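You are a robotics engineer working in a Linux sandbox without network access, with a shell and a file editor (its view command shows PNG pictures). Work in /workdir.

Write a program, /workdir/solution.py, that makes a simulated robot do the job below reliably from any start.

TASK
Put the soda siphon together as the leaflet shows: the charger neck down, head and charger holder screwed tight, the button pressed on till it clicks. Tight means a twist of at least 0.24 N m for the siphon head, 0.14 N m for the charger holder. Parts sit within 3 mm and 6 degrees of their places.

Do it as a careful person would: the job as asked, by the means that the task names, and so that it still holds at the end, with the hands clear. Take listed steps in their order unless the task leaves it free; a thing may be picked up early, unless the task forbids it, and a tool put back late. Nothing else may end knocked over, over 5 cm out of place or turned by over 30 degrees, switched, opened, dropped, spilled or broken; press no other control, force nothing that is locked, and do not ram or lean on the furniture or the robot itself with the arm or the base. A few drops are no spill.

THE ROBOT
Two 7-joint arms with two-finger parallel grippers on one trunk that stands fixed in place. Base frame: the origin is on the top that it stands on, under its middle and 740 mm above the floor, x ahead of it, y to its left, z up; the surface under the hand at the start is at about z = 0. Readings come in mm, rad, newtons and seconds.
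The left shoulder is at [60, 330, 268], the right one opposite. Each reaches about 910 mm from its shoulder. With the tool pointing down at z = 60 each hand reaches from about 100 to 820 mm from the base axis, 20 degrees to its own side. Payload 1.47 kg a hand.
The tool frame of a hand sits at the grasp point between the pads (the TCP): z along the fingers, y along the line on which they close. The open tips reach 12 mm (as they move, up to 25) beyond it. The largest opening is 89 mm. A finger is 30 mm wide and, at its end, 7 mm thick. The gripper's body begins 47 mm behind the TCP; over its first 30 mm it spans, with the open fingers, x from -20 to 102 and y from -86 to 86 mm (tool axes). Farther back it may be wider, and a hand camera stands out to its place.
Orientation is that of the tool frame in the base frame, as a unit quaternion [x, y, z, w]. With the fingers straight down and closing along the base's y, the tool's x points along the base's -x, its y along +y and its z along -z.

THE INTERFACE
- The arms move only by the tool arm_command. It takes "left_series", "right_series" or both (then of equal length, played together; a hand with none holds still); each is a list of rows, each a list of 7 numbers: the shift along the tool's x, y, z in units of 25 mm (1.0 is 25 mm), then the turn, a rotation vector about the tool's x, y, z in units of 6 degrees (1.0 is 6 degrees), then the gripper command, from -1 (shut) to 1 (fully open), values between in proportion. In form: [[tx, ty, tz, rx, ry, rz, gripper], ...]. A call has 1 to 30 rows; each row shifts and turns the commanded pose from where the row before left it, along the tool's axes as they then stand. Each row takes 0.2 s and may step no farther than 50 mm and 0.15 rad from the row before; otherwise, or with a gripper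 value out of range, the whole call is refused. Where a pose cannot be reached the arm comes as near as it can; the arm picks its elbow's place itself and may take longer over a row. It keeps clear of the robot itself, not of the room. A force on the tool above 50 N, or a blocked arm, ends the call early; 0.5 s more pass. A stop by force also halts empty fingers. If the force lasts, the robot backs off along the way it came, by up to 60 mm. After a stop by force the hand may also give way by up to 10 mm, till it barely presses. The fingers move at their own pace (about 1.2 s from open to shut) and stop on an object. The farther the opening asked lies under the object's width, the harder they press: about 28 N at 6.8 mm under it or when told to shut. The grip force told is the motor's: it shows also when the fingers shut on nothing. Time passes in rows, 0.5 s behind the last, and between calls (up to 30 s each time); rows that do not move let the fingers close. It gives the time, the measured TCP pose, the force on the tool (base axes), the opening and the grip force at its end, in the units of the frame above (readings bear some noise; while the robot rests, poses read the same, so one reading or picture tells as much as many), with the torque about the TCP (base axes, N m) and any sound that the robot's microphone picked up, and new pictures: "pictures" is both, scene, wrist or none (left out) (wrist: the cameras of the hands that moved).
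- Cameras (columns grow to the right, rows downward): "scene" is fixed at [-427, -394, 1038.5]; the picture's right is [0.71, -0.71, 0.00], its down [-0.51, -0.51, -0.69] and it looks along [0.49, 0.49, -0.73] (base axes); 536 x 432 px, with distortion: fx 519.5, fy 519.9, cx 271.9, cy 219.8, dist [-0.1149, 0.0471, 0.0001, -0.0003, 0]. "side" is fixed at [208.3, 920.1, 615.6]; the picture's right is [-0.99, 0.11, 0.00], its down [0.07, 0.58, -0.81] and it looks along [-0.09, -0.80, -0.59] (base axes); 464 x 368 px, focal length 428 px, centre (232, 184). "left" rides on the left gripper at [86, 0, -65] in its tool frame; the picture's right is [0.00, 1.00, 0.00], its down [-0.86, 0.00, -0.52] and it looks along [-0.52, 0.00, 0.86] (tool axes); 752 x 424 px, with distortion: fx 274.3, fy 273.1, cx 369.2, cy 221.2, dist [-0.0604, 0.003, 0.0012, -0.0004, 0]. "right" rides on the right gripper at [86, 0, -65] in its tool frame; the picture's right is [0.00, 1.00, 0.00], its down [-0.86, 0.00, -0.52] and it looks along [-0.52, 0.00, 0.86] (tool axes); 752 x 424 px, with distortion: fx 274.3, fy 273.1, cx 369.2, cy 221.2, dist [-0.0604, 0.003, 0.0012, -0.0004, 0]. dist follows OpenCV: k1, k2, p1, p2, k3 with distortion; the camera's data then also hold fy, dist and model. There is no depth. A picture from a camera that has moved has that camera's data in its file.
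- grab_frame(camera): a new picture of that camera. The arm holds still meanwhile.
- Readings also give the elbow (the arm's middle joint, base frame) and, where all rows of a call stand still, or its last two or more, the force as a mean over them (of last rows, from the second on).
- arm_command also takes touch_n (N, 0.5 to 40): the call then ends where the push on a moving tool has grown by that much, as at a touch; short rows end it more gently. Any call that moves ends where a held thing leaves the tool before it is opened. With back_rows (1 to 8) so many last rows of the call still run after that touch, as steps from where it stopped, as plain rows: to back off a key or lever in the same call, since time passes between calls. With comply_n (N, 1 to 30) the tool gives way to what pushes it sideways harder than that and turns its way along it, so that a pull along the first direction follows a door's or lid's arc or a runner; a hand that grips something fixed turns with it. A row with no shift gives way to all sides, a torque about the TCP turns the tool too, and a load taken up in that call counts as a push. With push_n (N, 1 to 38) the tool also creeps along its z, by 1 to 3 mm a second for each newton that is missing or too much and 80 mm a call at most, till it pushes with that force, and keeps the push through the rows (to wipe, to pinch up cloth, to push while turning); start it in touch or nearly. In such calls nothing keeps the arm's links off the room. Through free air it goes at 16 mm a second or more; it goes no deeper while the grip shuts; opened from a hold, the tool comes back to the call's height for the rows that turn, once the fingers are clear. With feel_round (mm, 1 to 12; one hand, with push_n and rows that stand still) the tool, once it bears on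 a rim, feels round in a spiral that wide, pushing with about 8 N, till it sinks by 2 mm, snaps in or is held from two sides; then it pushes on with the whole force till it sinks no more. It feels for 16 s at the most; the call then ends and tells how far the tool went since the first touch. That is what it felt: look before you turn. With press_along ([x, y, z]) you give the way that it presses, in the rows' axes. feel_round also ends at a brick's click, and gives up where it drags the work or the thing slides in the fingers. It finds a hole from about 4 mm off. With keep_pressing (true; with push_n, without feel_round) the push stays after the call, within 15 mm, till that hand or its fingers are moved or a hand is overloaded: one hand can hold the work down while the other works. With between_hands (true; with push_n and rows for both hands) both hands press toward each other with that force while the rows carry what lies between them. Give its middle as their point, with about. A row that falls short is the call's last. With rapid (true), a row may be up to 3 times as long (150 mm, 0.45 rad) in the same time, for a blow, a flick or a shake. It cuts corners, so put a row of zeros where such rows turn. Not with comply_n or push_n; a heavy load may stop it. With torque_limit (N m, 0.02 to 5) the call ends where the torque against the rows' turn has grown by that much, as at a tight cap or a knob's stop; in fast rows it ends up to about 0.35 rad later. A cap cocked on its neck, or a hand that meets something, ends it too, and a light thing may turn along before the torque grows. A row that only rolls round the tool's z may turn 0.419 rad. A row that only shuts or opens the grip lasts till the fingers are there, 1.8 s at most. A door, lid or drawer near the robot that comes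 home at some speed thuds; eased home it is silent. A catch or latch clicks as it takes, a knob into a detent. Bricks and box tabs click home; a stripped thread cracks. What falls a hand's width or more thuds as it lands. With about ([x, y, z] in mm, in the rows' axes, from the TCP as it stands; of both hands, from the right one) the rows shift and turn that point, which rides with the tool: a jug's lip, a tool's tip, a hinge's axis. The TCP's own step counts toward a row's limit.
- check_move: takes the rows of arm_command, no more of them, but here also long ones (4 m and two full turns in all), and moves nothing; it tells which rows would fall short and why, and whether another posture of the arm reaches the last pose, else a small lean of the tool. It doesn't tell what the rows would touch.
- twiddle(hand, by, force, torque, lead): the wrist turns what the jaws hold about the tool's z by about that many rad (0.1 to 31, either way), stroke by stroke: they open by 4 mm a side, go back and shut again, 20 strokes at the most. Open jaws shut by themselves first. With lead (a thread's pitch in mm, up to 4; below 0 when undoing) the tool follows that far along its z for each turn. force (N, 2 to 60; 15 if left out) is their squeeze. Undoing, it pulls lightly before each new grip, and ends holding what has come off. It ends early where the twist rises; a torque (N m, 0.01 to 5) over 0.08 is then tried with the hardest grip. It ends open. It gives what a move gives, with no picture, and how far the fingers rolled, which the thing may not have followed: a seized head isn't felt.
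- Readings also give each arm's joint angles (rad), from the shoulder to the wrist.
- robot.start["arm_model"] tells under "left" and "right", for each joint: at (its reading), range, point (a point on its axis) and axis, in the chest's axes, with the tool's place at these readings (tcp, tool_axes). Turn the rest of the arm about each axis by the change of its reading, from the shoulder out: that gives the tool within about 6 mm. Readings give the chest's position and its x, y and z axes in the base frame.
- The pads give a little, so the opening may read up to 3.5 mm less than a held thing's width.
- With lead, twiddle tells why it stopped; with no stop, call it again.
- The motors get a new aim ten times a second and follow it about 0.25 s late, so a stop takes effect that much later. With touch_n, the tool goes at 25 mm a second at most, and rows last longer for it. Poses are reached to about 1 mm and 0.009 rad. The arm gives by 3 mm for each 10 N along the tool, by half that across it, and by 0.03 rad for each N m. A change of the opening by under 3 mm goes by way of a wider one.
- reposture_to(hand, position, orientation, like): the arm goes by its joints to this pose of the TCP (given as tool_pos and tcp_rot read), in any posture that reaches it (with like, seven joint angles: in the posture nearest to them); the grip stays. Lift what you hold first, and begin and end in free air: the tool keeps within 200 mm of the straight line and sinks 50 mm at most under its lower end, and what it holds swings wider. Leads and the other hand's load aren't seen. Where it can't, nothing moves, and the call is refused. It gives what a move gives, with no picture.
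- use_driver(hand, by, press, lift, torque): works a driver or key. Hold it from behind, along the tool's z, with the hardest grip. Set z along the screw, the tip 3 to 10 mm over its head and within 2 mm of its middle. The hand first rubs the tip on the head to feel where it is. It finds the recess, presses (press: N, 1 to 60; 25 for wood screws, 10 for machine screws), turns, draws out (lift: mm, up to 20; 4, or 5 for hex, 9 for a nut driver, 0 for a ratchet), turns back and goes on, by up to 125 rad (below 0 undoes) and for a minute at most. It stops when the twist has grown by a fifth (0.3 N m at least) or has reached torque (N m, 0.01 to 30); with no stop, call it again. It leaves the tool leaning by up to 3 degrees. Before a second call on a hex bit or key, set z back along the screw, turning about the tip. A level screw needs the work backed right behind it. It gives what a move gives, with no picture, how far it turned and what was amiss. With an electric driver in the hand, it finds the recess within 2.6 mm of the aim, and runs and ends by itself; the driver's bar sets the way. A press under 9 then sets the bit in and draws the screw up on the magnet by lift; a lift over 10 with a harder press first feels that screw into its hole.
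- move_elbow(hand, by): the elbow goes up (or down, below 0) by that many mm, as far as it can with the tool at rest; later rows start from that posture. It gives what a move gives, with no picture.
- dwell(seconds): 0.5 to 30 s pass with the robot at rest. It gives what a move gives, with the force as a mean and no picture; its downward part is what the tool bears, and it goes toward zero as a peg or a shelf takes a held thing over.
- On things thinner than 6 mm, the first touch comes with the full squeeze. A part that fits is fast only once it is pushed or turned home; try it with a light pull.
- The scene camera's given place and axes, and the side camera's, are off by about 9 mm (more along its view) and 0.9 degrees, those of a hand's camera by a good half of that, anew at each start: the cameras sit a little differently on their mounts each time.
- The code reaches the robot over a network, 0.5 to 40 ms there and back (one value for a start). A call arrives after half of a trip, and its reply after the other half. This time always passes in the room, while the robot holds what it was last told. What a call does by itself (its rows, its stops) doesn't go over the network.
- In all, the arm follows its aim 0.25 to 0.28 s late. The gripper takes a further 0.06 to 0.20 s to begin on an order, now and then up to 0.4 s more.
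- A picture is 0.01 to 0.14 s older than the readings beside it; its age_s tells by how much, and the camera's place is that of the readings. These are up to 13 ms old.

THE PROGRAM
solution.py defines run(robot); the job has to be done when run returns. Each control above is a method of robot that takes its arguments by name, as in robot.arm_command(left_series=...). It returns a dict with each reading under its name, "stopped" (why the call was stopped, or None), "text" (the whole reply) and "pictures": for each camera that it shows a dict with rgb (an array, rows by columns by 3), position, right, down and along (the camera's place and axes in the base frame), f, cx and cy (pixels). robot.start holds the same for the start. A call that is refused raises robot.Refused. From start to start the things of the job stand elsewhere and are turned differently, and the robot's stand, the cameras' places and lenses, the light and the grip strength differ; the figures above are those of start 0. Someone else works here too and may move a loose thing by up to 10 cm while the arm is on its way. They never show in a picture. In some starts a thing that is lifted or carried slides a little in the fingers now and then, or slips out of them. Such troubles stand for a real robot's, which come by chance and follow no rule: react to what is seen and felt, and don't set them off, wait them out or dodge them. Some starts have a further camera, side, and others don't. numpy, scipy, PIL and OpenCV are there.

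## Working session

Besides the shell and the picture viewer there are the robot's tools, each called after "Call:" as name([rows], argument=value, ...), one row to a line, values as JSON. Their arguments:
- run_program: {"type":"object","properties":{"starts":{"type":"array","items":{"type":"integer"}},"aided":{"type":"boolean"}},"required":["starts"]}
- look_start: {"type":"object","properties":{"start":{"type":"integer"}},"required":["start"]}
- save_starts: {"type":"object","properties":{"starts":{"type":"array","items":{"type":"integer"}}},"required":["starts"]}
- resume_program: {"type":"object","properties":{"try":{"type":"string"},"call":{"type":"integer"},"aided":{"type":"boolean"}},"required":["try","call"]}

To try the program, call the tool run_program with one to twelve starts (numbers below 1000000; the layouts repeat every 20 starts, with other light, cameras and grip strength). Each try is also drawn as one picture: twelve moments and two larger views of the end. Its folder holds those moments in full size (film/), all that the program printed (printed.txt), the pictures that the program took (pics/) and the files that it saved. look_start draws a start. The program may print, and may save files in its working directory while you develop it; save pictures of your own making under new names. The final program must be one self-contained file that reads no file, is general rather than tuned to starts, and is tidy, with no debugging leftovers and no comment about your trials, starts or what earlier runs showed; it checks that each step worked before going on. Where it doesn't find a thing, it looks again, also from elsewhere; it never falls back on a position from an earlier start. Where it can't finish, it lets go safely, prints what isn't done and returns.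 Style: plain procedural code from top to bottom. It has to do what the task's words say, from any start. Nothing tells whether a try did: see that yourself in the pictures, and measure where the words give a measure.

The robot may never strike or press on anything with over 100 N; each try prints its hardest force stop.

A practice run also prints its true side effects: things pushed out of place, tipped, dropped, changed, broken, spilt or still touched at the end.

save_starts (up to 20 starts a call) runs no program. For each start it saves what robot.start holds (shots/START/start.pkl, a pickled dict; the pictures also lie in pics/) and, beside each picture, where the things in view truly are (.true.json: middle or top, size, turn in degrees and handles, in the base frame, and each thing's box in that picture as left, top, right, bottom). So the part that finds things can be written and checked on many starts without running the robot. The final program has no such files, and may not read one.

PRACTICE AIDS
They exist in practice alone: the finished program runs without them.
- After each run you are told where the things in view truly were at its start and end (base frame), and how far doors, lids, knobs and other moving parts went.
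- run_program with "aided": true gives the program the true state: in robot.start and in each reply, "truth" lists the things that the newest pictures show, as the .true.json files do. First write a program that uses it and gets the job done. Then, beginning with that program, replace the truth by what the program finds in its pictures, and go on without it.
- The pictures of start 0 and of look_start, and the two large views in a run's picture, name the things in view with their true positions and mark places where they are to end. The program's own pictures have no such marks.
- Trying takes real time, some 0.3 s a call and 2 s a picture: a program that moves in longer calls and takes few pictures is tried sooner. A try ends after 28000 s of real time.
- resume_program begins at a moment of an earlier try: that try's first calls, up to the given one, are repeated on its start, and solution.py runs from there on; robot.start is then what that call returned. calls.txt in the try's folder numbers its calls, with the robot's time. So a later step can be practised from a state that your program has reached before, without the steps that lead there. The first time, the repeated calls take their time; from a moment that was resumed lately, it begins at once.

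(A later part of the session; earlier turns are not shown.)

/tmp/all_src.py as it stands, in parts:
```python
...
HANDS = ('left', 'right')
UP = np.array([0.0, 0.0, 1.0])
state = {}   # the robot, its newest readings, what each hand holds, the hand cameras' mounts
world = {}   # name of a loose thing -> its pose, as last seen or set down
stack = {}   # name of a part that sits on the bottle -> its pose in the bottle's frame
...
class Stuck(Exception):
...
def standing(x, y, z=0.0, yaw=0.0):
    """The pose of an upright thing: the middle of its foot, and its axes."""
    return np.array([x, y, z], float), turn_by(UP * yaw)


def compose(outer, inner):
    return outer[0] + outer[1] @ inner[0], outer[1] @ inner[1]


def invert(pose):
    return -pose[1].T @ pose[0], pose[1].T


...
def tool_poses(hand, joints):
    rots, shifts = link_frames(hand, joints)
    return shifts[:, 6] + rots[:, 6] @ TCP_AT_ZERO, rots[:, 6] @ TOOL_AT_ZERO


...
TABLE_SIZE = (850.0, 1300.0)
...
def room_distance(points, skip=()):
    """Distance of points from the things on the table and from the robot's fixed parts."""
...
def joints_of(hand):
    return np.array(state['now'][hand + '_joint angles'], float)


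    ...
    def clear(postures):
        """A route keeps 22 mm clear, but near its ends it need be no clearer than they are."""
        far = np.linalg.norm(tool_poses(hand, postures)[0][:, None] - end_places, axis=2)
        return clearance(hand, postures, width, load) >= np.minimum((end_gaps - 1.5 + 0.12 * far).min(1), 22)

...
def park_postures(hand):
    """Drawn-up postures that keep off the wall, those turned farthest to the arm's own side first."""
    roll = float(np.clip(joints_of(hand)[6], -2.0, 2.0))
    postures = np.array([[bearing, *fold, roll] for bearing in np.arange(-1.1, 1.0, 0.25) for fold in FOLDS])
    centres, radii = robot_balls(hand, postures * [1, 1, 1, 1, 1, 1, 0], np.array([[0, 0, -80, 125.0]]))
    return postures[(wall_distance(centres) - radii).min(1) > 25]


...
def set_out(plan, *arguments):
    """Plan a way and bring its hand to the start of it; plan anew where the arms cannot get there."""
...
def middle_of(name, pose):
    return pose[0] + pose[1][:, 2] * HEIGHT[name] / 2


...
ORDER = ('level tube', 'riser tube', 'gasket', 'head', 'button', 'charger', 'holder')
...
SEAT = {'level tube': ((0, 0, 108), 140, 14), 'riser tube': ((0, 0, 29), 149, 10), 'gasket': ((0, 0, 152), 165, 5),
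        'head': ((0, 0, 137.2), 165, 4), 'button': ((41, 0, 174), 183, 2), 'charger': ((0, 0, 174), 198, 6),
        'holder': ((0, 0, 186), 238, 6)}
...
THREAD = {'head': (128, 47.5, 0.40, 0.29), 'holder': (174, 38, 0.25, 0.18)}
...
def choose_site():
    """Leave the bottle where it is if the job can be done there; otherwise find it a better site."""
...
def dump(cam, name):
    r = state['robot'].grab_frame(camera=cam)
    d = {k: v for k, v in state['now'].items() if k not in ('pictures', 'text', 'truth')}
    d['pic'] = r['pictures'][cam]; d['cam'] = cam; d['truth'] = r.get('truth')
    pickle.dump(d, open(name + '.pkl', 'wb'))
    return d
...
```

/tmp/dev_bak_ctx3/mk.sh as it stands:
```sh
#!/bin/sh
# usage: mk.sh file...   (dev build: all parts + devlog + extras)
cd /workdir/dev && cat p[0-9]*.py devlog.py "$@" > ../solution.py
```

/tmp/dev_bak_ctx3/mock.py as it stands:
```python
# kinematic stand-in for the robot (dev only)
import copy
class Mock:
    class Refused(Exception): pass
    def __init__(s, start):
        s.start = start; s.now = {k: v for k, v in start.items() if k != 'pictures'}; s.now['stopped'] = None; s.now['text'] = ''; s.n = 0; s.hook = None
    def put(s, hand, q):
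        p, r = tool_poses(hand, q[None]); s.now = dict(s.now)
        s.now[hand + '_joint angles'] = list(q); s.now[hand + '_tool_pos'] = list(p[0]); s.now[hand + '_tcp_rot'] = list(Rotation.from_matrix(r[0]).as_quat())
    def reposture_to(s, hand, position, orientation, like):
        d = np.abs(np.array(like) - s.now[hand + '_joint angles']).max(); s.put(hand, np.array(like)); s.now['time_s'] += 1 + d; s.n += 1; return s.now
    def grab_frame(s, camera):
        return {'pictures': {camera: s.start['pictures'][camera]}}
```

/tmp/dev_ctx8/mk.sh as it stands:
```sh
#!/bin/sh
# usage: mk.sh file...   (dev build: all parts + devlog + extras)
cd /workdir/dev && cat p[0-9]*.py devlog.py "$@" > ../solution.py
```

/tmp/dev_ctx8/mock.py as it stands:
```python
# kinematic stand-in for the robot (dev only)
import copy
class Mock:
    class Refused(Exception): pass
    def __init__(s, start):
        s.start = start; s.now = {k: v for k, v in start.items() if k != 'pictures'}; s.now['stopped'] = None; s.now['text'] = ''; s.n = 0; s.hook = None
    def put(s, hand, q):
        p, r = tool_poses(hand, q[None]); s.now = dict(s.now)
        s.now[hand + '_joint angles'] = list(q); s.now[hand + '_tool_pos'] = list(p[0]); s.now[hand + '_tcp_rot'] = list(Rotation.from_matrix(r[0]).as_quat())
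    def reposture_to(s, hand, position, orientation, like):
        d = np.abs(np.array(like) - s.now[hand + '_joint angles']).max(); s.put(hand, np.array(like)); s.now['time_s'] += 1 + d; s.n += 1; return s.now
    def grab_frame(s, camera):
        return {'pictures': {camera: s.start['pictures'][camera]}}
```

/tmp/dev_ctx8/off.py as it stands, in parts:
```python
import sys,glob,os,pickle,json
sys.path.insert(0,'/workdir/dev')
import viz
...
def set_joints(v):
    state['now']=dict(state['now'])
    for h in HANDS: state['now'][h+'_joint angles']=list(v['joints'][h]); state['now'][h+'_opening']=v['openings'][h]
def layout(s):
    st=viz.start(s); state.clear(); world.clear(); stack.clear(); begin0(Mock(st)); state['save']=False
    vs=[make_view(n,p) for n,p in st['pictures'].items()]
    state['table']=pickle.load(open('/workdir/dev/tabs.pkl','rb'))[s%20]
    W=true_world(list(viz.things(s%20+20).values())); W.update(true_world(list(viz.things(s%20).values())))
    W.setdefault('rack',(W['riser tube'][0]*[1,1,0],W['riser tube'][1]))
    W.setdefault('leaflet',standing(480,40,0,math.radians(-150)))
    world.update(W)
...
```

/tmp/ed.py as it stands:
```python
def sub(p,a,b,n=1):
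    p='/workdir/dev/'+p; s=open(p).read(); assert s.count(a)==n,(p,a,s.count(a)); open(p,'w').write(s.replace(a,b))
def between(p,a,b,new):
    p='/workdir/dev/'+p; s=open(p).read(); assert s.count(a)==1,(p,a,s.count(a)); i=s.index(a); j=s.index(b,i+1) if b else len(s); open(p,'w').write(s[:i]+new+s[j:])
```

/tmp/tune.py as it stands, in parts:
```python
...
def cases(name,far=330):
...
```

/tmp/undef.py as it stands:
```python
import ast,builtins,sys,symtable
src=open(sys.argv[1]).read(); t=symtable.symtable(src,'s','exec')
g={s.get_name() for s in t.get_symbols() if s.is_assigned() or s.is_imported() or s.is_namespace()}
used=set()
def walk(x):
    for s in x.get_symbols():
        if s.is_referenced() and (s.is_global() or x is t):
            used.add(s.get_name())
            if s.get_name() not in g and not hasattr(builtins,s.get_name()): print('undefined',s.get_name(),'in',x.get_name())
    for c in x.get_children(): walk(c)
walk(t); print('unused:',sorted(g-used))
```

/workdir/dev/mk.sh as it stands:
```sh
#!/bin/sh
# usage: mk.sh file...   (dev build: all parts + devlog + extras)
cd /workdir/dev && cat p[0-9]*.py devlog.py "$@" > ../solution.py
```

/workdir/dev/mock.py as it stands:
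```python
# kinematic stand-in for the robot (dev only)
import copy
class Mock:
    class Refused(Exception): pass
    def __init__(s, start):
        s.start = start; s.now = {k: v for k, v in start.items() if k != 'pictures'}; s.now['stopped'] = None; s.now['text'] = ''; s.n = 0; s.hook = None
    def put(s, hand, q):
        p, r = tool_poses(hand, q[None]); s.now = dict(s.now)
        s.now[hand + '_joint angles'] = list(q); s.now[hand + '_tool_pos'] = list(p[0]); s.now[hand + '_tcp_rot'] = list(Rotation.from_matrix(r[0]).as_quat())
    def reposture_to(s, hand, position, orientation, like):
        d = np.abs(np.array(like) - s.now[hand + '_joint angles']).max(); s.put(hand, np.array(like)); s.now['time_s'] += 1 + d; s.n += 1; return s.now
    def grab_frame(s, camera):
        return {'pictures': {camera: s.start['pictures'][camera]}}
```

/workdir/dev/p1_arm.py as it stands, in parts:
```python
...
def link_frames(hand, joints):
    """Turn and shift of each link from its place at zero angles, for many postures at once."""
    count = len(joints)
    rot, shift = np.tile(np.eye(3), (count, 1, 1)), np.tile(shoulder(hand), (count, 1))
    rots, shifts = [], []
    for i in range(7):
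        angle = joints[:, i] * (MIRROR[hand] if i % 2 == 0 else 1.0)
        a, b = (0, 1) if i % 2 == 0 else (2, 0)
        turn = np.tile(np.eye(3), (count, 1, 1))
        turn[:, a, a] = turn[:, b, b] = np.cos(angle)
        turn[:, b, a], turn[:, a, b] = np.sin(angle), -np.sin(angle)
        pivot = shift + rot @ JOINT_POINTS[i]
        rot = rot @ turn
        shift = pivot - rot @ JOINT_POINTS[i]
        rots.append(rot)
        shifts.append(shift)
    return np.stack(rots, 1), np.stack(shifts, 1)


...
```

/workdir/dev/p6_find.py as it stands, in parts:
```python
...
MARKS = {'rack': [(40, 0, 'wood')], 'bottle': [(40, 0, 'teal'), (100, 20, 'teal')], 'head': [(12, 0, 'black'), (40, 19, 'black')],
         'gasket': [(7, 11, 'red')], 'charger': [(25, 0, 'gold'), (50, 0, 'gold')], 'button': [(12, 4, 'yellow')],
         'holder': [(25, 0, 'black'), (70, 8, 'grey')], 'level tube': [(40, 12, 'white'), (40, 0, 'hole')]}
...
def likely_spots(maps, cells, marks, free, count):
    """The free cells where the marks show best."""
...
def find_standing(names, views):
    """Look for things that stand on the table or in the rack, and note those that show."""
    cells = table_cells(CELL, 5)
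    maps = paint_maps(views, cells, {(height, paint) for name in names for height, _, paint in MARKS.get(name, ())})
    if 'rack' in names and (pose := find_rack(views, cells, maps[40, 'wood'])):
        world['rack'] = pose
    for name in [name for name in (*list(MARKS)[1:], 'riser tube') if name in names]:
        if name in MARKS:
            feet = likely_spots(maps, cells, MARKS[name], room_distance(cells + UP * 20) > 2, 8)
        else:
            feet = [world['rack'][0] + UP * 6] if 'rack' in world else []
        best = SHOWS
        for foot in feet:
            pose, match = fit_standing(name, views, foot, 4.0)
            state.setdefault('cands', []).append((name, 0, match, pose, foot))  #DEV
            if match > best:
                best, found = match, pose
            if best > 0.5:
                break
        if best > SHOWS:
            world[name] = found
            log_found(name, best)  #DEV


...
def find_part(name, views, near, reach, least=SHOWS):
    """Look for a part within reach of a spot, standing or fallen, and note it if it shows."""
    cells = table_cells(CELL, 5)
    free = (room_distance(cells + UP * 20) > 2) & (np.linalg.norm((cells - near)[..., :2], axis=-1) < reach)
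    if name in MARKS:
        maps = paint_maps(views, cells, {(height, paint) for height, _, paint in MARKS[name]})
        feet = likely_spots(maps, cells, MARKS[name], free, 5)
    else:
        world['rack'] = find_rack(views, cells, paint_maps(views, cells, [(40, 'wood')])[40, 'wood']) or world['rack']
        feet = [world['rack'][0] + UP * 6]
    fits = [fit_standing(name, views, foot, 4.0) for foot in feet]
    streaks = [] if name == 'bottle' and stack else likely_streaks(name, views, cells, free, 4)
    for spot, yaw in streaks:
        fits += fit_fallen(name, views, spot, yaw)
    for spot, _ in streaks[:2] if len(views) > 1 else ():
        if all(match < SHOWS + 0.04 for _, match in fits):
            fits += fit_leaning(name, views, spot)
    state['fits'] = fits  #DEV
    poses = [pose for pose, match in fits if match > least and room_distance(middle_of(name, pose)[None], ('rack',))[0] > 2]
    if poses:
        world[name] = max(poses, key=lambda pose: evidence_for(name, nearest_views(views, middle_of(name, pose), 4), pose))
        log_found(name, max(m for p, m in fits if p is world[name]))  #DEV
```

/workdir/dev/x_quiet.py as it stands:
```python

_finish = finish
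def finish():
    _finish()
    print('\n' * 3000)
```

View /workdir/runs/037_start42/film.png

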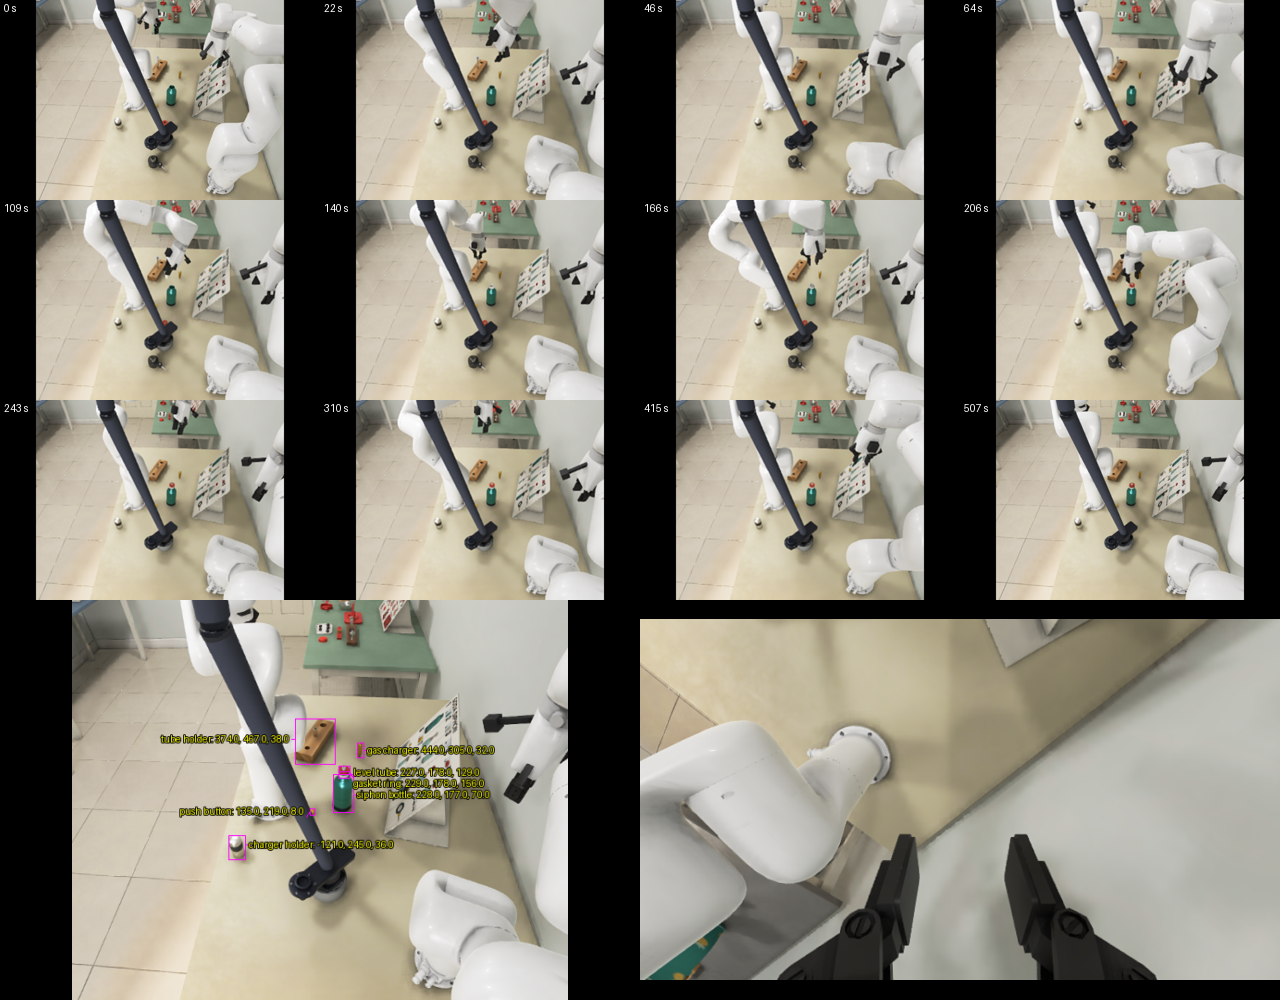

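```bash
cd /workdir; cat > /tmp/e73.py <<'EOF'
exec(open('/tmp/ed.py').read())
sub('p6_find.py', "room_distance(cells + UP * 20) > 2, 8)", "room_distance(cells + UP * 20) > 2, 30)")
sub('p6_find.py', "feet = likely_spots(maps, cells, MARKS[name], free, 5)", "feet = likely_spots(maps, cells, MARKS[name], free, 15)")
EOF
python /tmp/e73.py; grep -n '' runs/037_start42/calls.txt | awk -F: '$1>105 && $1<135' | cut -c1-260; ls runs/037_start42 | head -20; grep -h -B3 'left the fingers' runs/0{25,26,27,31,37}_*/printed.txt | grep 'call\|Trouble' | cut -c1-220
```

```text
106:106 183.9 s grab_frame
107:107 185.0 s arm_command
108:108 187.8 s arm_command
109:109 189.1 s arm_command
110:110 190.5 s arm_command
111:111 191.6 s arm_command
112:112 193.4 s reposture_to
113:113 194.6 s reposture_to
114:114 196.7 s reposture_to
115:115 196.7 s check_move
116:116 196.8 s grab_frame
117:117 198.3 s arm_command
118:118 199.4 s arm_command
119:119 200.4 s arm_command
120:120 201.3 s arm_command
121:121 203.4 s arm_command
122:122 204.5 s arm_command
123:123 205.9 s arm_command
124:124 207.4 s arm_command
125:125 207.4 s grab_frame
126:126 209.6 s arm_command
127:127 210.4 s reposture_to
128:128 213.4 s reposture_to
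129:129 214.6 s reposture_to
130:130 215.7 s reposture_to
131:131 216.6 s reposture_to
132:132 218.3 s reposture_to
133:133 218.3 s check_move
134:134 218.3 s grab_frame
calls.txt
film
film.png
pics
printed.txt
solution.py
view001.pkl
view002.pkl
view003.pkl
view004.pkl
view005.pkl
view006.pkl
view007.pkl
view008.pkl
view009.pkl
view010.pkl
view011.pkl
view012.pkl
view013.pkl
view014.pkl
[723]   call left [220.7  -5.7 103.8] F [ 0.5  0.4 -0.2] Tz -0.01 w 0.0 22.2 stopped in row 1 (left hand): the held thing left the tool; the commanded pose is now the  
Trouble: the holder left the fingers.
[132]   call left [314.7 558.8 197.3] F [ 0.8 -0.3  0.3] Tz 0.0 w 0.0 16.6 stopped in row 1 (left hand): the held thing left the tool; the commanded pose is now the  
Trouble: the riser tube left the fingers.
[482]   call right [187.2 -16.4 283.2] F [-0.4  0.8  0. ] Tz -0.01 w 0.0 21.4 stopped (right hand): the held thing left the tool; the commanded pose is now the measured ['heard: thud']
Trouble: the holder left the fingers.
[316]   call left [238.3  91.8 278.2] F [ 0.1 -0.1 -0.2] Tz 0.01 w 0.2 21.1  ['heard: thud']
Trouble: the head left the fingers.
[407]   call right [172.5  23.1  78. ] F [-0.4 -0.4 -0.9] Tz -0.01 w 0.0 7.6 stopped in row 3 (right hand): the held thing left the tool; the commanded pose is now the 
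Trouble: the head left the fingers.
Trouble: the level tube left the fingers.
[532]   call right [ 292.6 -349.9  286.5] F [ 0.1  0.  -0.4] Tz 0.03 w 0.0 22.9 stopped (right hand): the held thing left the tool; the commanded pose is now the measured ['heard: thud']
Trouble: the charger left the fingers.
[186]   call left [337.4 336.3 173.5] F [ 0.1 -0.6  1. ] Tz -0.01 w 0.0 21.1 stopped (left hand): the held thing left the tool; the commanded pose is now the measured  
Trouble: the level tube left the fingers.
[248]   call left [300.6  73.1 218.9] F [-0.2 -1.3 -0.1] Tz -0.03 w 0.0 22.9 stopped (left hand): the held thing left the tool; the commanded pose is now the measured  ['heard: thud']
Trouble: the level tube left the fingers.
[344]   call left [404.8 222.  308.3] F [0.1 0.7 0.1] Tz 0.01 w 0.1 22.2 stopped (left hand): the held thing left the tool; the commanded pose is now the measured  ['heard: thud, thud']
Trouble: the riser tube left the fingers.
[749]   call left [399.8 155.1 223.8] F [-0.8 -1.3  0.3] Tz 0.01 w 0.2 23.1 stopped (left hand): the held thing left the tool; the commanded pose is now the measured  ['heard: thud']
Trouble: the charger left the fingers.
[144]   call right [113.6 -98.7 322.3] F [ 0.3 -0.6 -1. ] Tz 0.02 w 0.0 22.2 stopped (right hand): the held thing left the tool; the commanded pose is now the measured ['heard: thud, thud']
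Trouble: the riser tube left the fingers.
[195]   call right [ 323.9 -490.4  321.8] F [-0.1 -0.1 -0.3] Tz -0.02 w 0.0 22.8 stopped (right hand): the held thing left the tool; the commanded pose is now the measured ['heard: thud, thud']
Trouble: the riser tube left the fingers.
[451]   call right [ 366.5 -491.5  275.5] F [ 0.5 -0.3  0.1] Tz 0.01 w 0.0 22.7 stopped (right hand): the held thing left the tool; the commanded pose is now the measured 
Trouble: the head left the fingers.
[234]   call right [  -3.6 -123.9  364.5] F [ 0.5 -0.1  0.4] Tz 0.0 w 0.0 13.3  ['heard: thud']
Trouble: the head left the fingers.
[221]   call right [271.3 303.7 124.9] F [0.1 0.5 0.6] Tz -0.01 w 0.0 22.4 stopped in row 3 (right hand): the held thing left the tool; the commanded pose is now the 
Trouble: the head left the fingers.
```

```bash
cd /workdir; cat > /tmp/t75.py <<'EOF'
import sys; sys.path.insert(0,'/workdir/dev')
exec(open('/workdir/dev/off.py').read())
log=lambda *a:None
fr=find_route; cases=[]
import copy
def find_route(hand,goal,w,l):
    r=fr(hand,goal,w,l)
    if l and r: cases.append(dict(layout=s,hand=hand,goal=goal,w=w,l=l,now=copy.deepcopy({k:v for k,v in state['now'].items() if k not in('pictures','text','truth')}),world=dict(world),stack=dict(stack),trail=copy.deepcopy(state['trail']),route=r))
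    return r
in_reach=lambda *a:True
set_fingers=lambda h,w:state['now'].__setitem__(h+'_opening',w)
def go(h,q): state['robot'].now=state['now']; state['robot'].put(h,q); state['now']=state['robot'].now
rp=Mock.reposture_to
def rp2(s,**k): s.now=dict(state['now'],stopped=None,text=''); return rp(s,**k)
Mock.reposture_to=rp2
for s in map(int,sys.argv[2:]):
    layout(s); state['now']=dict(state['robot'].now); state['now']['text']=''
    for h in HANDS: go(h,park_postures(h)[0])
    choose_site()
    for name in (['bottle'] if state['site'] is not None else [])+list(ORDER):
        try:
            way=set_out(plan_fetching,name); state['tried'].clear(); h=way['hand']
            grip=compose(invert(way['path'][-1]),world.pop(name)); state['load'][h]=name,grip; state['now'][h+'_opening']=way['part']
            w2=set_out(plan_placing,name,h,grip); state['tried'].clear(); state['load'][h]=None
            go(h,w2['postures'][1]+0)
            if name=='bottle': world[name]=standing(*state['site']); state['site']=None
            else: stack[name]=standing(*SEAT[name][0])
            go(h,w2['postures'][0])
            if name in THREAD: state['tight'].append(name)
        except Trouble as e:
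            print(s,name,'TROUBLE'); world.pop(name,None); stack[name]=standing(*SEAT[name][0]); state['load']=dict.fromkeys(HANDS)
    pickle.dump(cases,open(sys.argv[1],'wb')); print(s,flush=True)
EOF
export OMP_NUM_THREADS=1 OPENBLAS_NUM_THREADS=1; (timeout 570 python /tmp/t75.py /tmp/carry1.pkl 0 2 4 6 8 10 12 14 16 18 > /tmp/o1.txt 2>&1 &  timeout 570 python /tmp/t75.py /tmp/carry2.pkl 1 3 5 7 9 11 13 15 17 19 > /tmp/o2.txt 2>&1; wait); cat /tmp/o1.txt /tmp/o2.txt | tr '\n' ' '
```

```text
0 2 4 6 8 10 12 14 16 18 1 3 5 7 9 11 13 15 17 19 
```

```bash
cd /workdir; cat > /tmp/t76.py <<'EOF'
import sys; sys.path.insert(0,'/workdir/dev')
exec(open('/workdir/dev/off.py').read())
log=lambda *a:None
cases=pickle.load(open('/tmp/carry1.pkl','rb'))+pickle.load(open('/tmp/carry2.pkl','rb'))
cur=[None]
def setup(c):
    if cur[0]!=c['layout']: layout(c['layout']); cur[0]=c['layout']
    world.clear(); world.update(c['world']); stack.clear(); stack.update(c['stack']); state['now']=c['now']; state['trail']=c['trail']
def profile(c,route):
    q=np.vstack([np.linspace(a,b,20) for a,b in zip([joints_of(c['hand'])]+list(route),route)])
    p,r=tool_poses(c['hand'],q); g=c['l'][1]
    mid=p+r@middle_of(c['l'][0],g)
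    ds=np.linalg.norm(np.diff(mid,axis=0),axis=1); m=mid[1:]
    centre,axes=state['table']; loc=(m-centre)@axes
    edge=np.minimum(loc[:,0]+TABLE_SIZE[0]/2,TABLE_SIZE[1]/2-np.abs(loc[:,1]))
    return dict(len=ds.sum(),direct=np.linalg.norm(mid[0]-mid[-1]),mean=ds@m[:,2]/ds.sum(),max=m[:,2].max(),end=m[-1,2],edge=edge.min(),risk=ds@np.exp(-np.maximum(edge,0)/(0.5*m[:,2]+40))/ds.sum())
if __name__=='__main__':
    P=[]
    for c in cases:
        setup(c); p=profile(c,c['route']); P.append(p)
        if p['max']>p['end']+60 or p['risk']>0.25: print(c['layout'],c['l'][0],c['hand'],len(c['route']),' '.join('%s %.0f'%(k,v*(100 if k=='risk' else 1)) for k,v in p.items()))
    print(len(P),{k:np.percentile([p[k] for p in P],[10,50,90]).round(2) for k in P[0]}, np.mean([p['risk'] for p in P]))
EOF
python /tmp/t76.py
```

```text
2 bottle right 2 len 299 direct 60 mean 147 max 174 end 99 edge 349 risk 3
2 head right 4 len 763 direct 512 mean 266 max 345 end 225 edge 154 risk 21
2 holder left 3 len 552 direct 414 mean 261 max 317 end 299 edge 54 risk 31
6 bottle left 4 len 497 direct 436 mean 151 max 181 end 99 edge 204 risk 7
6 level tube left 3 len 1026 direct 869 mean 235 max 314 end 186 edge 160 risk 10
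6 riser tube left 2 len 772 direct 651 mean 317 max 373 end 242 edge 308 risk 11
6 gasket right 2 len 763 direct 590 mean 248 max 333 end 208 edge 211 risk 10
6 head right 3 len 854 direct 284 mean 324 max 441 end 225 edge 9 risk 53
6 button left 3 len 1038 direct 698 mean 293 max 460 end 215 edge 231 risk 12
6 charger right 2 len 664 direct 545 mean 266 max 341 end 255 edge 279 risk 9
8 head left 2 len 620 direct 154 mean 290 max 398 end 225 edge 219 risk 23
18 gasket right 2 len 252 direct 235 mean 147 max 219 end 219 edge 115 risk 26
18 holder right 2 len 357 direct 250 mean 260 max 357 end 299 edge 127 risk 32
3 bottle left 2 len 597 direct 431 mean 209 max 251 end 99 edge 374 risk 6
3 head right 2 len 611 direct 475 mean 240 max 305 end 225 edge 268 risk 8
7 head left 2 len 424 direct 245 mean 243 max 321 end 225 edge 220 risk 14
11 head right 4 len 1157 direct 531 mean 314 max 384 end 225 edge 72 risk 31
13 riser tube left 1 len 233 direct 228 mean 236 max 247 end 242 edge 138 risk 28
13 charger left 1 len 366 direct 346 mean 213 max 258 end 255 edge 124 risk 30
15 head left 6 len 754 direct 504 mean 244 max 298 end 225 edge 91 risk 25
17 holder left 2 len 620 direct 410 mean 233 max 303 end 299 edge 102 risk 38
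19 holder left 3 len 701 direct 440 mean 287 max 371 end 299 edge 26 risk 50
145 {'len': array([208.23, 368.38, 686.41]), 'direct': array([189.32, 318.24, 527.1 ]), 'mean': array([146.89, 192.14, 251.78]), 'max': array([185.7 , 247.09, 320.92]), 'end': array([185.5, 225. , 299. ]), 'edge': array([125.43, 222.95, 317.38]), 'risk': array([0.05, 0.11, 0.23])} 0.12525317867113345
```

```bash
cd /workdir; sh dev/mk.sh x_quiet.py; python /tmp/undef.py solution.py
```

```text
unused: ['begin0', 'dump', 'run', 'show', 'time']
```

Call:
run_program(starts=[48,49,50,51,52,53,54,55], aided=false)

```text
start 48: the program ran to its end; ended at 808 s after 454 calls; force stops 0; side effects: none; picture: runs/038_start48/film.png
truly, at the start (base frame, mm): siphon bottle middle [235.0, -134.0, 70.0], turned -107.0 degrees; level tube middle [319.0, -108.0, 21.0], turned 46.0 degrees; riser tube middle [174.0, 116.0, 74.0], turned -109.0 degrees; gasket ring middle [57.0, -531.0, 4.0], turned -10.0 degrees; gas charger middle [105.0, -228.0, 32.0], turned -74.0 degrees; siphon head middle [128.0, -136.0, 35.0], turned 113.0 degrees; push button middle [55.0, -708.0, 8.0], turned -102.0 degrees; charger holder middle [25.0, -445.0, 36.0], turned -135.0 degrees; soda siphon leaflet middle [482.0, -227.0, 133.0], turned -86.0 degrees; tube holder middle [174.0, 116.0, 38.0], turned -109.0 degrees
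truly, at the end (base frame, mm): siphon bottle middle [243.0, -131.0, 70.0], turned -140.0 degrees; level tube middle [243.0, -132.0, 129.0], turned -148.0 degrees; riser tube middle [243.0, -131.0, 97.0], turned -43.0 degrees; gasket ring middle [243.0, -130.0, 156.0], turned 98.0 degrees; gas charger middle [243.0, -132.0, 206.0], turned -151.0 degrees; siphon head middle [226.0, -153.0, 163.0], turned -127.0 degrees; push button middle [218.0, -164.0, 182.0], turned 145.0 degrees; charger holder middle [243.0, -131.0, 210.0], turned -29.0 degrees

start 49: the program ran to its end; ended at 726 s after 408 calls; force stops 0; side effects: none; picture: runs/038_start49/film.png
truly, at the start (base frame, mm): siphon bottle middle [267.0, 303.0, 70.0], turned -160.0 degrees; level tube middle [411.0, 537.0, 21.0], turned 158.0 degrees; riser tube middle [516.0, 389.0, 74.0], turned -106.0 degrees; gasket ring middle [168.0, 255.0, 4.0], turned -145.0 degrees; gas charger middle [317.0, 444.0, 32.0], turned 157.0 degrees; siphon head middle [78.0, -147.0, 35.0], turned 20.0 degrees; push button middle [387.0, 177.0, 8.0], turned -91.0 degrees; charger holder middle [63.0, 128.0, 36.0], turned 136.0 degrees; soda siphon leaflet middle [511.0, 21.0, 133.0], turned -127.0 degrees; tube holder middle [516.0, 389.0, 38.0], turned -106.0 degrees
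truly, at the end (base frame, mm): siphon bottle middle [277.0, 302.0, 70.0], turned 40.0 degrees; level tube middle [277.0, 303.0, 129.0], turned 81.0 degrees; riser tube middle [277.0, 304.0, 97.0], turned -67.0 degrees; gasket ring middle [276.0, 303.0, 156.0], turned 140.0 degrees; gas charger middle [277.0, 302.0, 206.0], turned -17.0 degrees; siphon head middle [286.0, 328.0, 163.0], turned 70.0 degrees; push button middle [291.0, 341.0, 182.0], turned -26.0 degrees; charger holder middle [277.0, 302.0, 210.0], turned 165.0 degrees

start 50: the program ran to its end; ended at 685 s after 284 calls; force stops 0; side effects: none; picture: runs/038_start50/film.png
truly, at the start (base frame, mm): siphon bottle middle [104.0, -96.0, 70.0], turned 37.0 degrees; level tube middle [260.0, -96.0, 21.0], turned -7.0 degrees; riser tube middle [218.0, 145.0, 74.0], turned -92.0 degrees; gasket ring middle [134.0, -191.0, 4.0], turned -107.0 degrees; gas charger middle [117.0, 195.0, 32.0], turned 44.0 degrees; siphon head middle [286.0, -280.0, 35.0], turned 72.0 degrees; push button middle [187.0, -203.0, 8.0], turned 100.0 degrees; charger holder middle [30.0, -462.0, 36.0], turned 84.0 degrees; soda siphon leaflet middle [556.0, -13.0, 133.0], turned -78.0 degrees; tube holder middle [218.0, 145.0, 38.0], turned -92.0 degrees
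truly, at the end (base frame, mm): siphon bottle middle [330.0, -1.0, 70.0], turned 43.0 degrees; level tube middle [388.0, -39.0, 15.0], turned 110.0 degrees; riser tube middle [218.0, 145.0, 74.0], turned -92.0 degrees; gasket ring middle [134.0, -191.0, 4.0], turned -107.0 degrees; gas charger middle [117.0, 195.0, 32.0], turned 44.0 degrees; siphon head middle [286.0, -280.0, 35.0], turned 72.0 degrees; push button middle [187.0, -203.0, 8.0], turned 100.0 degrees; charger holder middle [30.0, -462.0, 36.0], turned 84.0 degrees

start 51: the program ran to its end; ended at 861 s after 495 calls; force stops 0; side effects: none; picture: runs/038_start51/film.png
truly, at the start (base frame, mm): siphon bottle middle [229.0, 256.0, 70.0], turned 95.0 degrees; level tube middle [311.0, 612.0, 21.0], turned -87.0 degrees; riser tube middle [542.0, 464.0, 74.0], turned -126.0 degrees; gasket ring middle [123.0, 85.0, 4.0], turned -11.0 degrees; gas charger middle [153.0, 466.0, 32.0], turned -39.0 degrees; siphon head middle [-70.0, -68.0, 35.0], turned -57.0 degrees; push button middle [310.0, 348.0, 8.0], turned 145.0 degrees; charger holder middle [125.0, 245.0, 36.0], turned -26.0 degrees; soda siphon leaflet middle [549.0, 116.0, 133.0], turned -128.0 degrees; tube holder middle [542.0, 464.0, 38.0], turned -126.0 degrees
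truly, at the end (base frame, mm): siphon bottle middle [243.0, 256.0, 70.0], turned 102.0 degrees; level tube middle [243.0, 257.0, 129.0], turned 157.0 degrees; riser tube middle [244.0, 257.0, 97.0], turned 82.0 degrees; gasket ring middle [244.0, 258.0, 156.0], turned -120.0 degrees; gas charger middle [244.0, 257.0, 206.0], turned -178.0 degrees; siphon head middle [252.0, 283.0, 163.0], turned 72.0 degrees; push button middle [256.0, 295.0, 182.0], turned 107.0 degrees; charger holder middle [243.0, 256.0, 210.0], turned -20.0 degrees

start 52: the program ran to its end; ended at 750 s after 426 calls; force stops 0; side effects: none; picture: runs/038_start52/film.png
truly, at the start (base frame, mm): siphon bottle middle [250.0, 66.0, 70.0], turned 39.0 degrees; level tube middle [476.0, 212.0, 21.0], turned 78.0 degrees; riser tube middle [463.0, 505.0, 74.0], turned -132.0 degrees; gasket ring middle [126.0, 130.0, 4.0], turned -30.0 degrees; gas charger middle [291.0, 533.0, 32.0], turned 161.0 degrees; siphon head middle [-13.0, 139.0, 35.0], turned 61.0 degrees; push button middle [159.0, 229.0, 8.0], turned -160.0 degrees; charger holder middle [52.0, 211.0, 36.0], turned 53.0 degrees; soda siphon leaflet middle [547.0, 58.0, 133.0], turned -129.0 degrees; tube holder middle [463.0, 505.0, 38.0], turned -132.0 degrees
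truly, at the end (base frame, mm): siphon bottle middle [256.0, 79.0, 70.0], turned 20.0 degrees; level tube middle [256.0, 79.0, 129.0], turned -141.0 degrees; riser tube middle [256.0, 79.0, 97.0], turned -172.0 degrees; gasket ring middle [257.0, 78.0, 156.0], turned 110.0 degrees; gas charger middle [256.0, 79.0, 206.0], turned -158.0 degrees; siphon head middle [238.0, 99.0, 163.0], turned 132.0 degrees; push button middle [229.0, 109.0, 182.0], turned 36.0 degrees; charger holder middle [256.0, 79.0, 210.0], turned 131.0 degrees

start 53: the program ran to its end; ended at 699 s after 413 calls; force stops 0; side effects: none; picture: runs/038_start53/film.png
truly, at the start (base frame, mm): siphon bottle middle [249.0, 425.0, 70.0], turned -12.0 degrees; level tube middle [280.0, 286.0, 21.0], turned 6.0 degrees; riser tube middle [472.0, 448.0, 74.0], turned -135.0 degrees; gasket ring middle [153.0, -25.0, 4.0], turned 13.0 degrees; gas charger middle [545.0, 580.0, 32.0], turned 166.0 degrees; siphon head middle [-120.0, 133.0, 35.0], turned 123.0 degrees; push button middle [118.0, 78.0, 8.0], turned 127.0 degrees; charger holder middle [131.0, 178.0, 36.0], turned -64.0 degrees; soda siphon leaflet middle [477.0, 4.0, 133.0], turned -152.0 degrees; tube holder middle [472.0, 448.0, 38.0], turned -135.0 degrees
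truly, at the end (base frame, mm): siphon bottle middle [256.0, 427.0, 70.0], turned 84.0 degrees; level tube middle [256.0, 427.0, 129.0], turned 122.0 degrees; riser tube middle [256.0, 427.0, 97.0], turned -179.0 degrees; gasket ring middle [255.0, 427.0, 156.0], turned -73.0 degrees; gas charger middle [256.0, 427.0, 206.0], turned -22.0 degrees; siphon head middle [243.0, 450.0, 163.0], turned 120.0 degrees; push button middle [236.0, 462.0, 182.0], turned 139.0 degrees; charger holder middle [256.0, 427.0, 210.0], turned -44.0 degrees

start 54: the program ran to its end; ended at 778 s after 452 calls; force stops 0; side effects: none; picture: runs/038_start54/film.png
truly, at the start (base frame, mm): siphon bottle middle [128.0, -173.0, 70.0], turned 62.0 degrees; level tube middle [58.0, 178.0, 21.0], turned 74.0 degrees; riser tube middle [182.0, 90.0, 74.0], turned -121.0 degrees; gasket ring middle [379.0, -382.0, 4.0], turned -8.0 degrees; gas charger middle [379.0, 202.0, 32.0], turned 134.0 degrees; siphon head middle [313.0, -292.0, 35.0], turned -35.0 degrees; push button middle [298.0, -137.0, 8.0], turned 93.0 degrees; charger holder middle [204.0, -401.0, 36.0], turned -19.0 degrees; soda siphon leaflet middle [548.0, -63.0, 133.0], turned -109.0 degrees; tube holder middle [182.0, 90.0, 38.0], turned -121.0 degrees
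truly, at the end (base frame, mm): siphon bottle middle [130.0, -176.0, 70.0], turned 136.0 degrees; level tube middle [130.0, -176.0, 129.0], turned -92.0 degrees; riser tube middle [129.0, -177.0, 97.0], turned -169.0 degrees; gasket ring middle [130.0, -177.0, 156.0], turned 106.0 degrees; gas charger middle [130.0, -176.0, 206.0], turned 71.0 degrees; siphon head middle [102.0, -174.0, 163.0], turned 176.0 degrees; push button middle [89.0, -173.0, 182.0], turned -172.0 degrees; charger holder middle [130.0, -176.0, 210.0], turned 20.0 degrees

start 55: the program ran to its end; ended at 773 s after 426 calls; force stops 0; side effects: none; picture: runs/038_start55/film.png
truly, at the start (base frame, mm): siphon bottle middle [331.0, 156.0, 70.0], turned 136.0 degrees; level tube middle [294.0, 284.0, 21.0], turned -82.0 degrees; riser tube middle [311.0, 471.0, 74.0], turned -140.0 degrees; gasket ring middle [229.0, -26.0, 4.0], turned 98.0 degrees; gas charger middle [250.0, 204.0, 32.0], turned 64.0 degrees; siphon head middle [-66.0, -126.0, 35.0], turned 77.0 degrees; push button middle [228.0, 324.0, 8.0], turned 90.0 degrees; charger holder middle [175.0, 111.0, 36.0], turned -156.0 degrees; soda siphon leaflet middle [518.0, 59.0, 133.0], turned -128.0 degrees; tube holder middle [311.0, 471.0, 38.0], turned -140.0 degrees
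truly, at the end (base frame, mm): siphon bottle middle [335.0, 172.0, 70.0], turned -50.0 degrees; level tube middle [335.0, 172.0, 129.0], turned -51.0 degrees; riser tube middle [336.0, 173.0, 97.0], turned 132.0 degrees; gasket ring middle [335.0, 172.0, 156.0], turned 50.0 degrees; gas charger middle [335.0, 172.0, 206.0], turned 92.0 degrees; siphon head middle [312.0, 157.0, 163.0], turned -147.0 degrees; push button middle [300.0, 149.0, 182.0], turned 97.0 degrees; charger holder middle [335.0, 172.0, 210.0], turned -165.0 degrees; tube holder middle [311.0, 471.0, 38.0], turned -140.0 degrees
```

```bash
cd /workdir; for s in 48 49 51 52 53 54 55; do echo == $s; grep -v '^$' runs/038_start$s/printed.txt | grep 'Trouble\|screwed\|Stopped\|assembled\|binds' | cut -c1-150; done; echo; grep -v '^$' runs/038_start50/printed.txt | cut -c1-230 | head -120
```

```text
== 48
The head is screwed on with 0.39 N m.
The holder is screwed on with 0.28 N m.
The siphon is assembled.
== 49
The head is screwed on with 0.38 N m.
The holder is screwed on with 0.23 N m.
The siphon is assembled.
== 51
Trouble: the gasket left the fingers.
The head is screwed on with 0.37 N m.
The holder is screwed on with 0.22 N m.
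The siphon is assembled.
== 52
The head is screwed on with 0.43 N m.
The holder is screwed on with 0.24 N m.
The siphon is assembled.
== 53
The head is screwed on with 0.38 N m.
The holder is screwed on with 0.23 N m.
The siphon is assembled.
== 54
The head is screwed on with 0.39 N m.
Trouble: the right hand was stopped on its way.
Trouble: the charger left the fingers.
The holder is screwed on with 0.22 N m.
The siphon is assembled.
== 55
The head is screwed on with 0.39 N m.
The holder is screwed on with 0.23 N m.
The siphon is assembled.

[66] calibration 2172 1053 [ 1.11 -0.27  8.58  0.52 -0.33  0.07 -4.42  1.18  1.04  0.26  0.56 -0.16]
[66] leaflet 763 [ 0.7  -8.94  0.  ] 0.7131157652196599
[66] rack 955 [-0.29 -1.28  0.  ] 0.6450125376850288
[66] found bottle [104.14 -96.17   0.  ] 0.66 
[66] found head [ 277.82 -307.      0.  ] 0.62 
[66] found gasket [ 134.89 -191.23    0.  ] 0.71 
[66] found charger [117.28 194.27   0.  ] 0.70 
[66] found button [ 187.11 -203.64    0.  ] 0.72 
[66] found holder [  30.42 -462.37    0.  ] 0.65 
[66] found level tube [260.14 -96.31   0.  ] 0.60 
[66] found riser tube [218.76 144.82   6.  ] 0.57 
[66] site [337.58  -1.61   0.  ] 17.93409488138164 [('level tube', ('left', 36)), ('riser tube', ('right', 35)), ('gasket', ('left', 16)), ('head', ('left', 36)), ('right', 27), ('button', ('left', 32)), ('charger', ('right', 18))
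[66] plan_fetching bottle left rating 36 [ 1.47 -0.12 -0.    2.21 -0.    1.06 -1.67] tool z [ 0.  0. -1.]
[104]   look bottle [103.73 -96.84   0.  ] 0.69  
[110]   shut on bottle 35.5 22.7 [-0.4  1.3  1.6]
Trouble: the bottle left the fingers.
[112] ^
[153] found bottle [104.08 -98.53   0.  ] 0.74 
[153] site [337.58  -1.61   0.  ] 17.93409488138164 [('level tube', ('left', 36)), ('riser tube', ('right', 35)), ('gasket', ('left', 13)), ('head', ('left', 36)), ('right', 27), ('button', ('left', 32)), ('charger', ('right', 18)
[153] plan_fetching bottle left rating 36 [ 1.47 -0.12  0.    2.2   0.    1.06 -1.67] tool z [ 0.  0. -1.]
[178]   look bottle [103.97 -99.16   0.  ] 0.69  
[178]   rest bottle 81.59740019146793 81.59740019146793 0.0 0.0
[184]   shut on bottle 35.1 22.5 [-0.5  0.4 -0.1]
[186] plan_placing bottle left rating 36 [ 0.86 -0.04 -0.01  2.24 -0.    0.94 -2.29] tool z [ 0.  0. -1.]
[189]   load bottle slid [-15.72  -0.62   0.64] swung -6.9 0.65  | before 
[192]   call left [339.2  -1.7 151. ] F [ 0.1 -0.4 -2. ] Tz 0.03 w 34.7 23.2 stopped in row 3 (left hand): the force on the tool changed by as much as was asked; the c 
[192]   lowered bottle short 0.8 aside [0.69 0.17] [ 0.1 -0.4 -2. ] 
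[195] plan_fetching level tube left rating 36 [ 1.13  0.14 -0.    2.19  0.    0.82 -2.01] tool z [ 0.  0. -1.]
[199]   look level tube [259.3  -96.91   0.  ] 0.74  
[205]   shut on level tube 32.3 23.0 [-0.1  1.3  0.2]
[208] plan_placing level tube left rating 36 [ 0.9  -0.02  0.04  2.08  0.    1.09  2.34] tool z [-0.  0. -1.]
[211]   call left [298.5 -72.8 172.9] F [0.3 0.  1. ] Tz 0.03 w 0.0 13.7 stopped (left hand): the held thing left the tool; the commanded pose is now the measured  ['heard: thud']
Trouble: the level tube left the fingers.
[211] ^
[257] found level tube [368.1  -47.18  11.6 ] 0.53 
Trouble: the arms found no way there.
[257] ^
[309] found level tube [368.48 -47.48  11.6 ] 0.51 
Trouble: the arms found no way there.
[309] ^
[362] found level tube [368.08 -47.46  11.6 ] 0.45 
Trouble: the arms found no way there.
[362] ^
[411] found level tube [369.07 -47.33  11.6 ] 0.57 
Trouble: the arms found no way there.
[411] ^
[466] found level tube [368.49 -47.32  11.6 ] 0.41 
Trouble: the arms found no way there.
[466] ^
[510] found level tube [368.39 -47.33  11.6 ] 0.48 
Trouble: the arms found no way there.
[510] ^
[557] found level tube [367.63 -47.16  11.6 ] 0.52 
Trouble: the arms found no way there.
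[557] ^
[604] found level tube [368.77 -47.15  11.6 ] 0.57 
Trouble: the arms found no way there.
[604] ^
[654] found level tube [368.27 -47.53  12.6 ] 0.39 
Trouble: the arms found no way there.
[654] ^
Stopped, because time after time the arms found no way there. Not done: level tube, riser tube, gasket, head, button, charger, holder.
```

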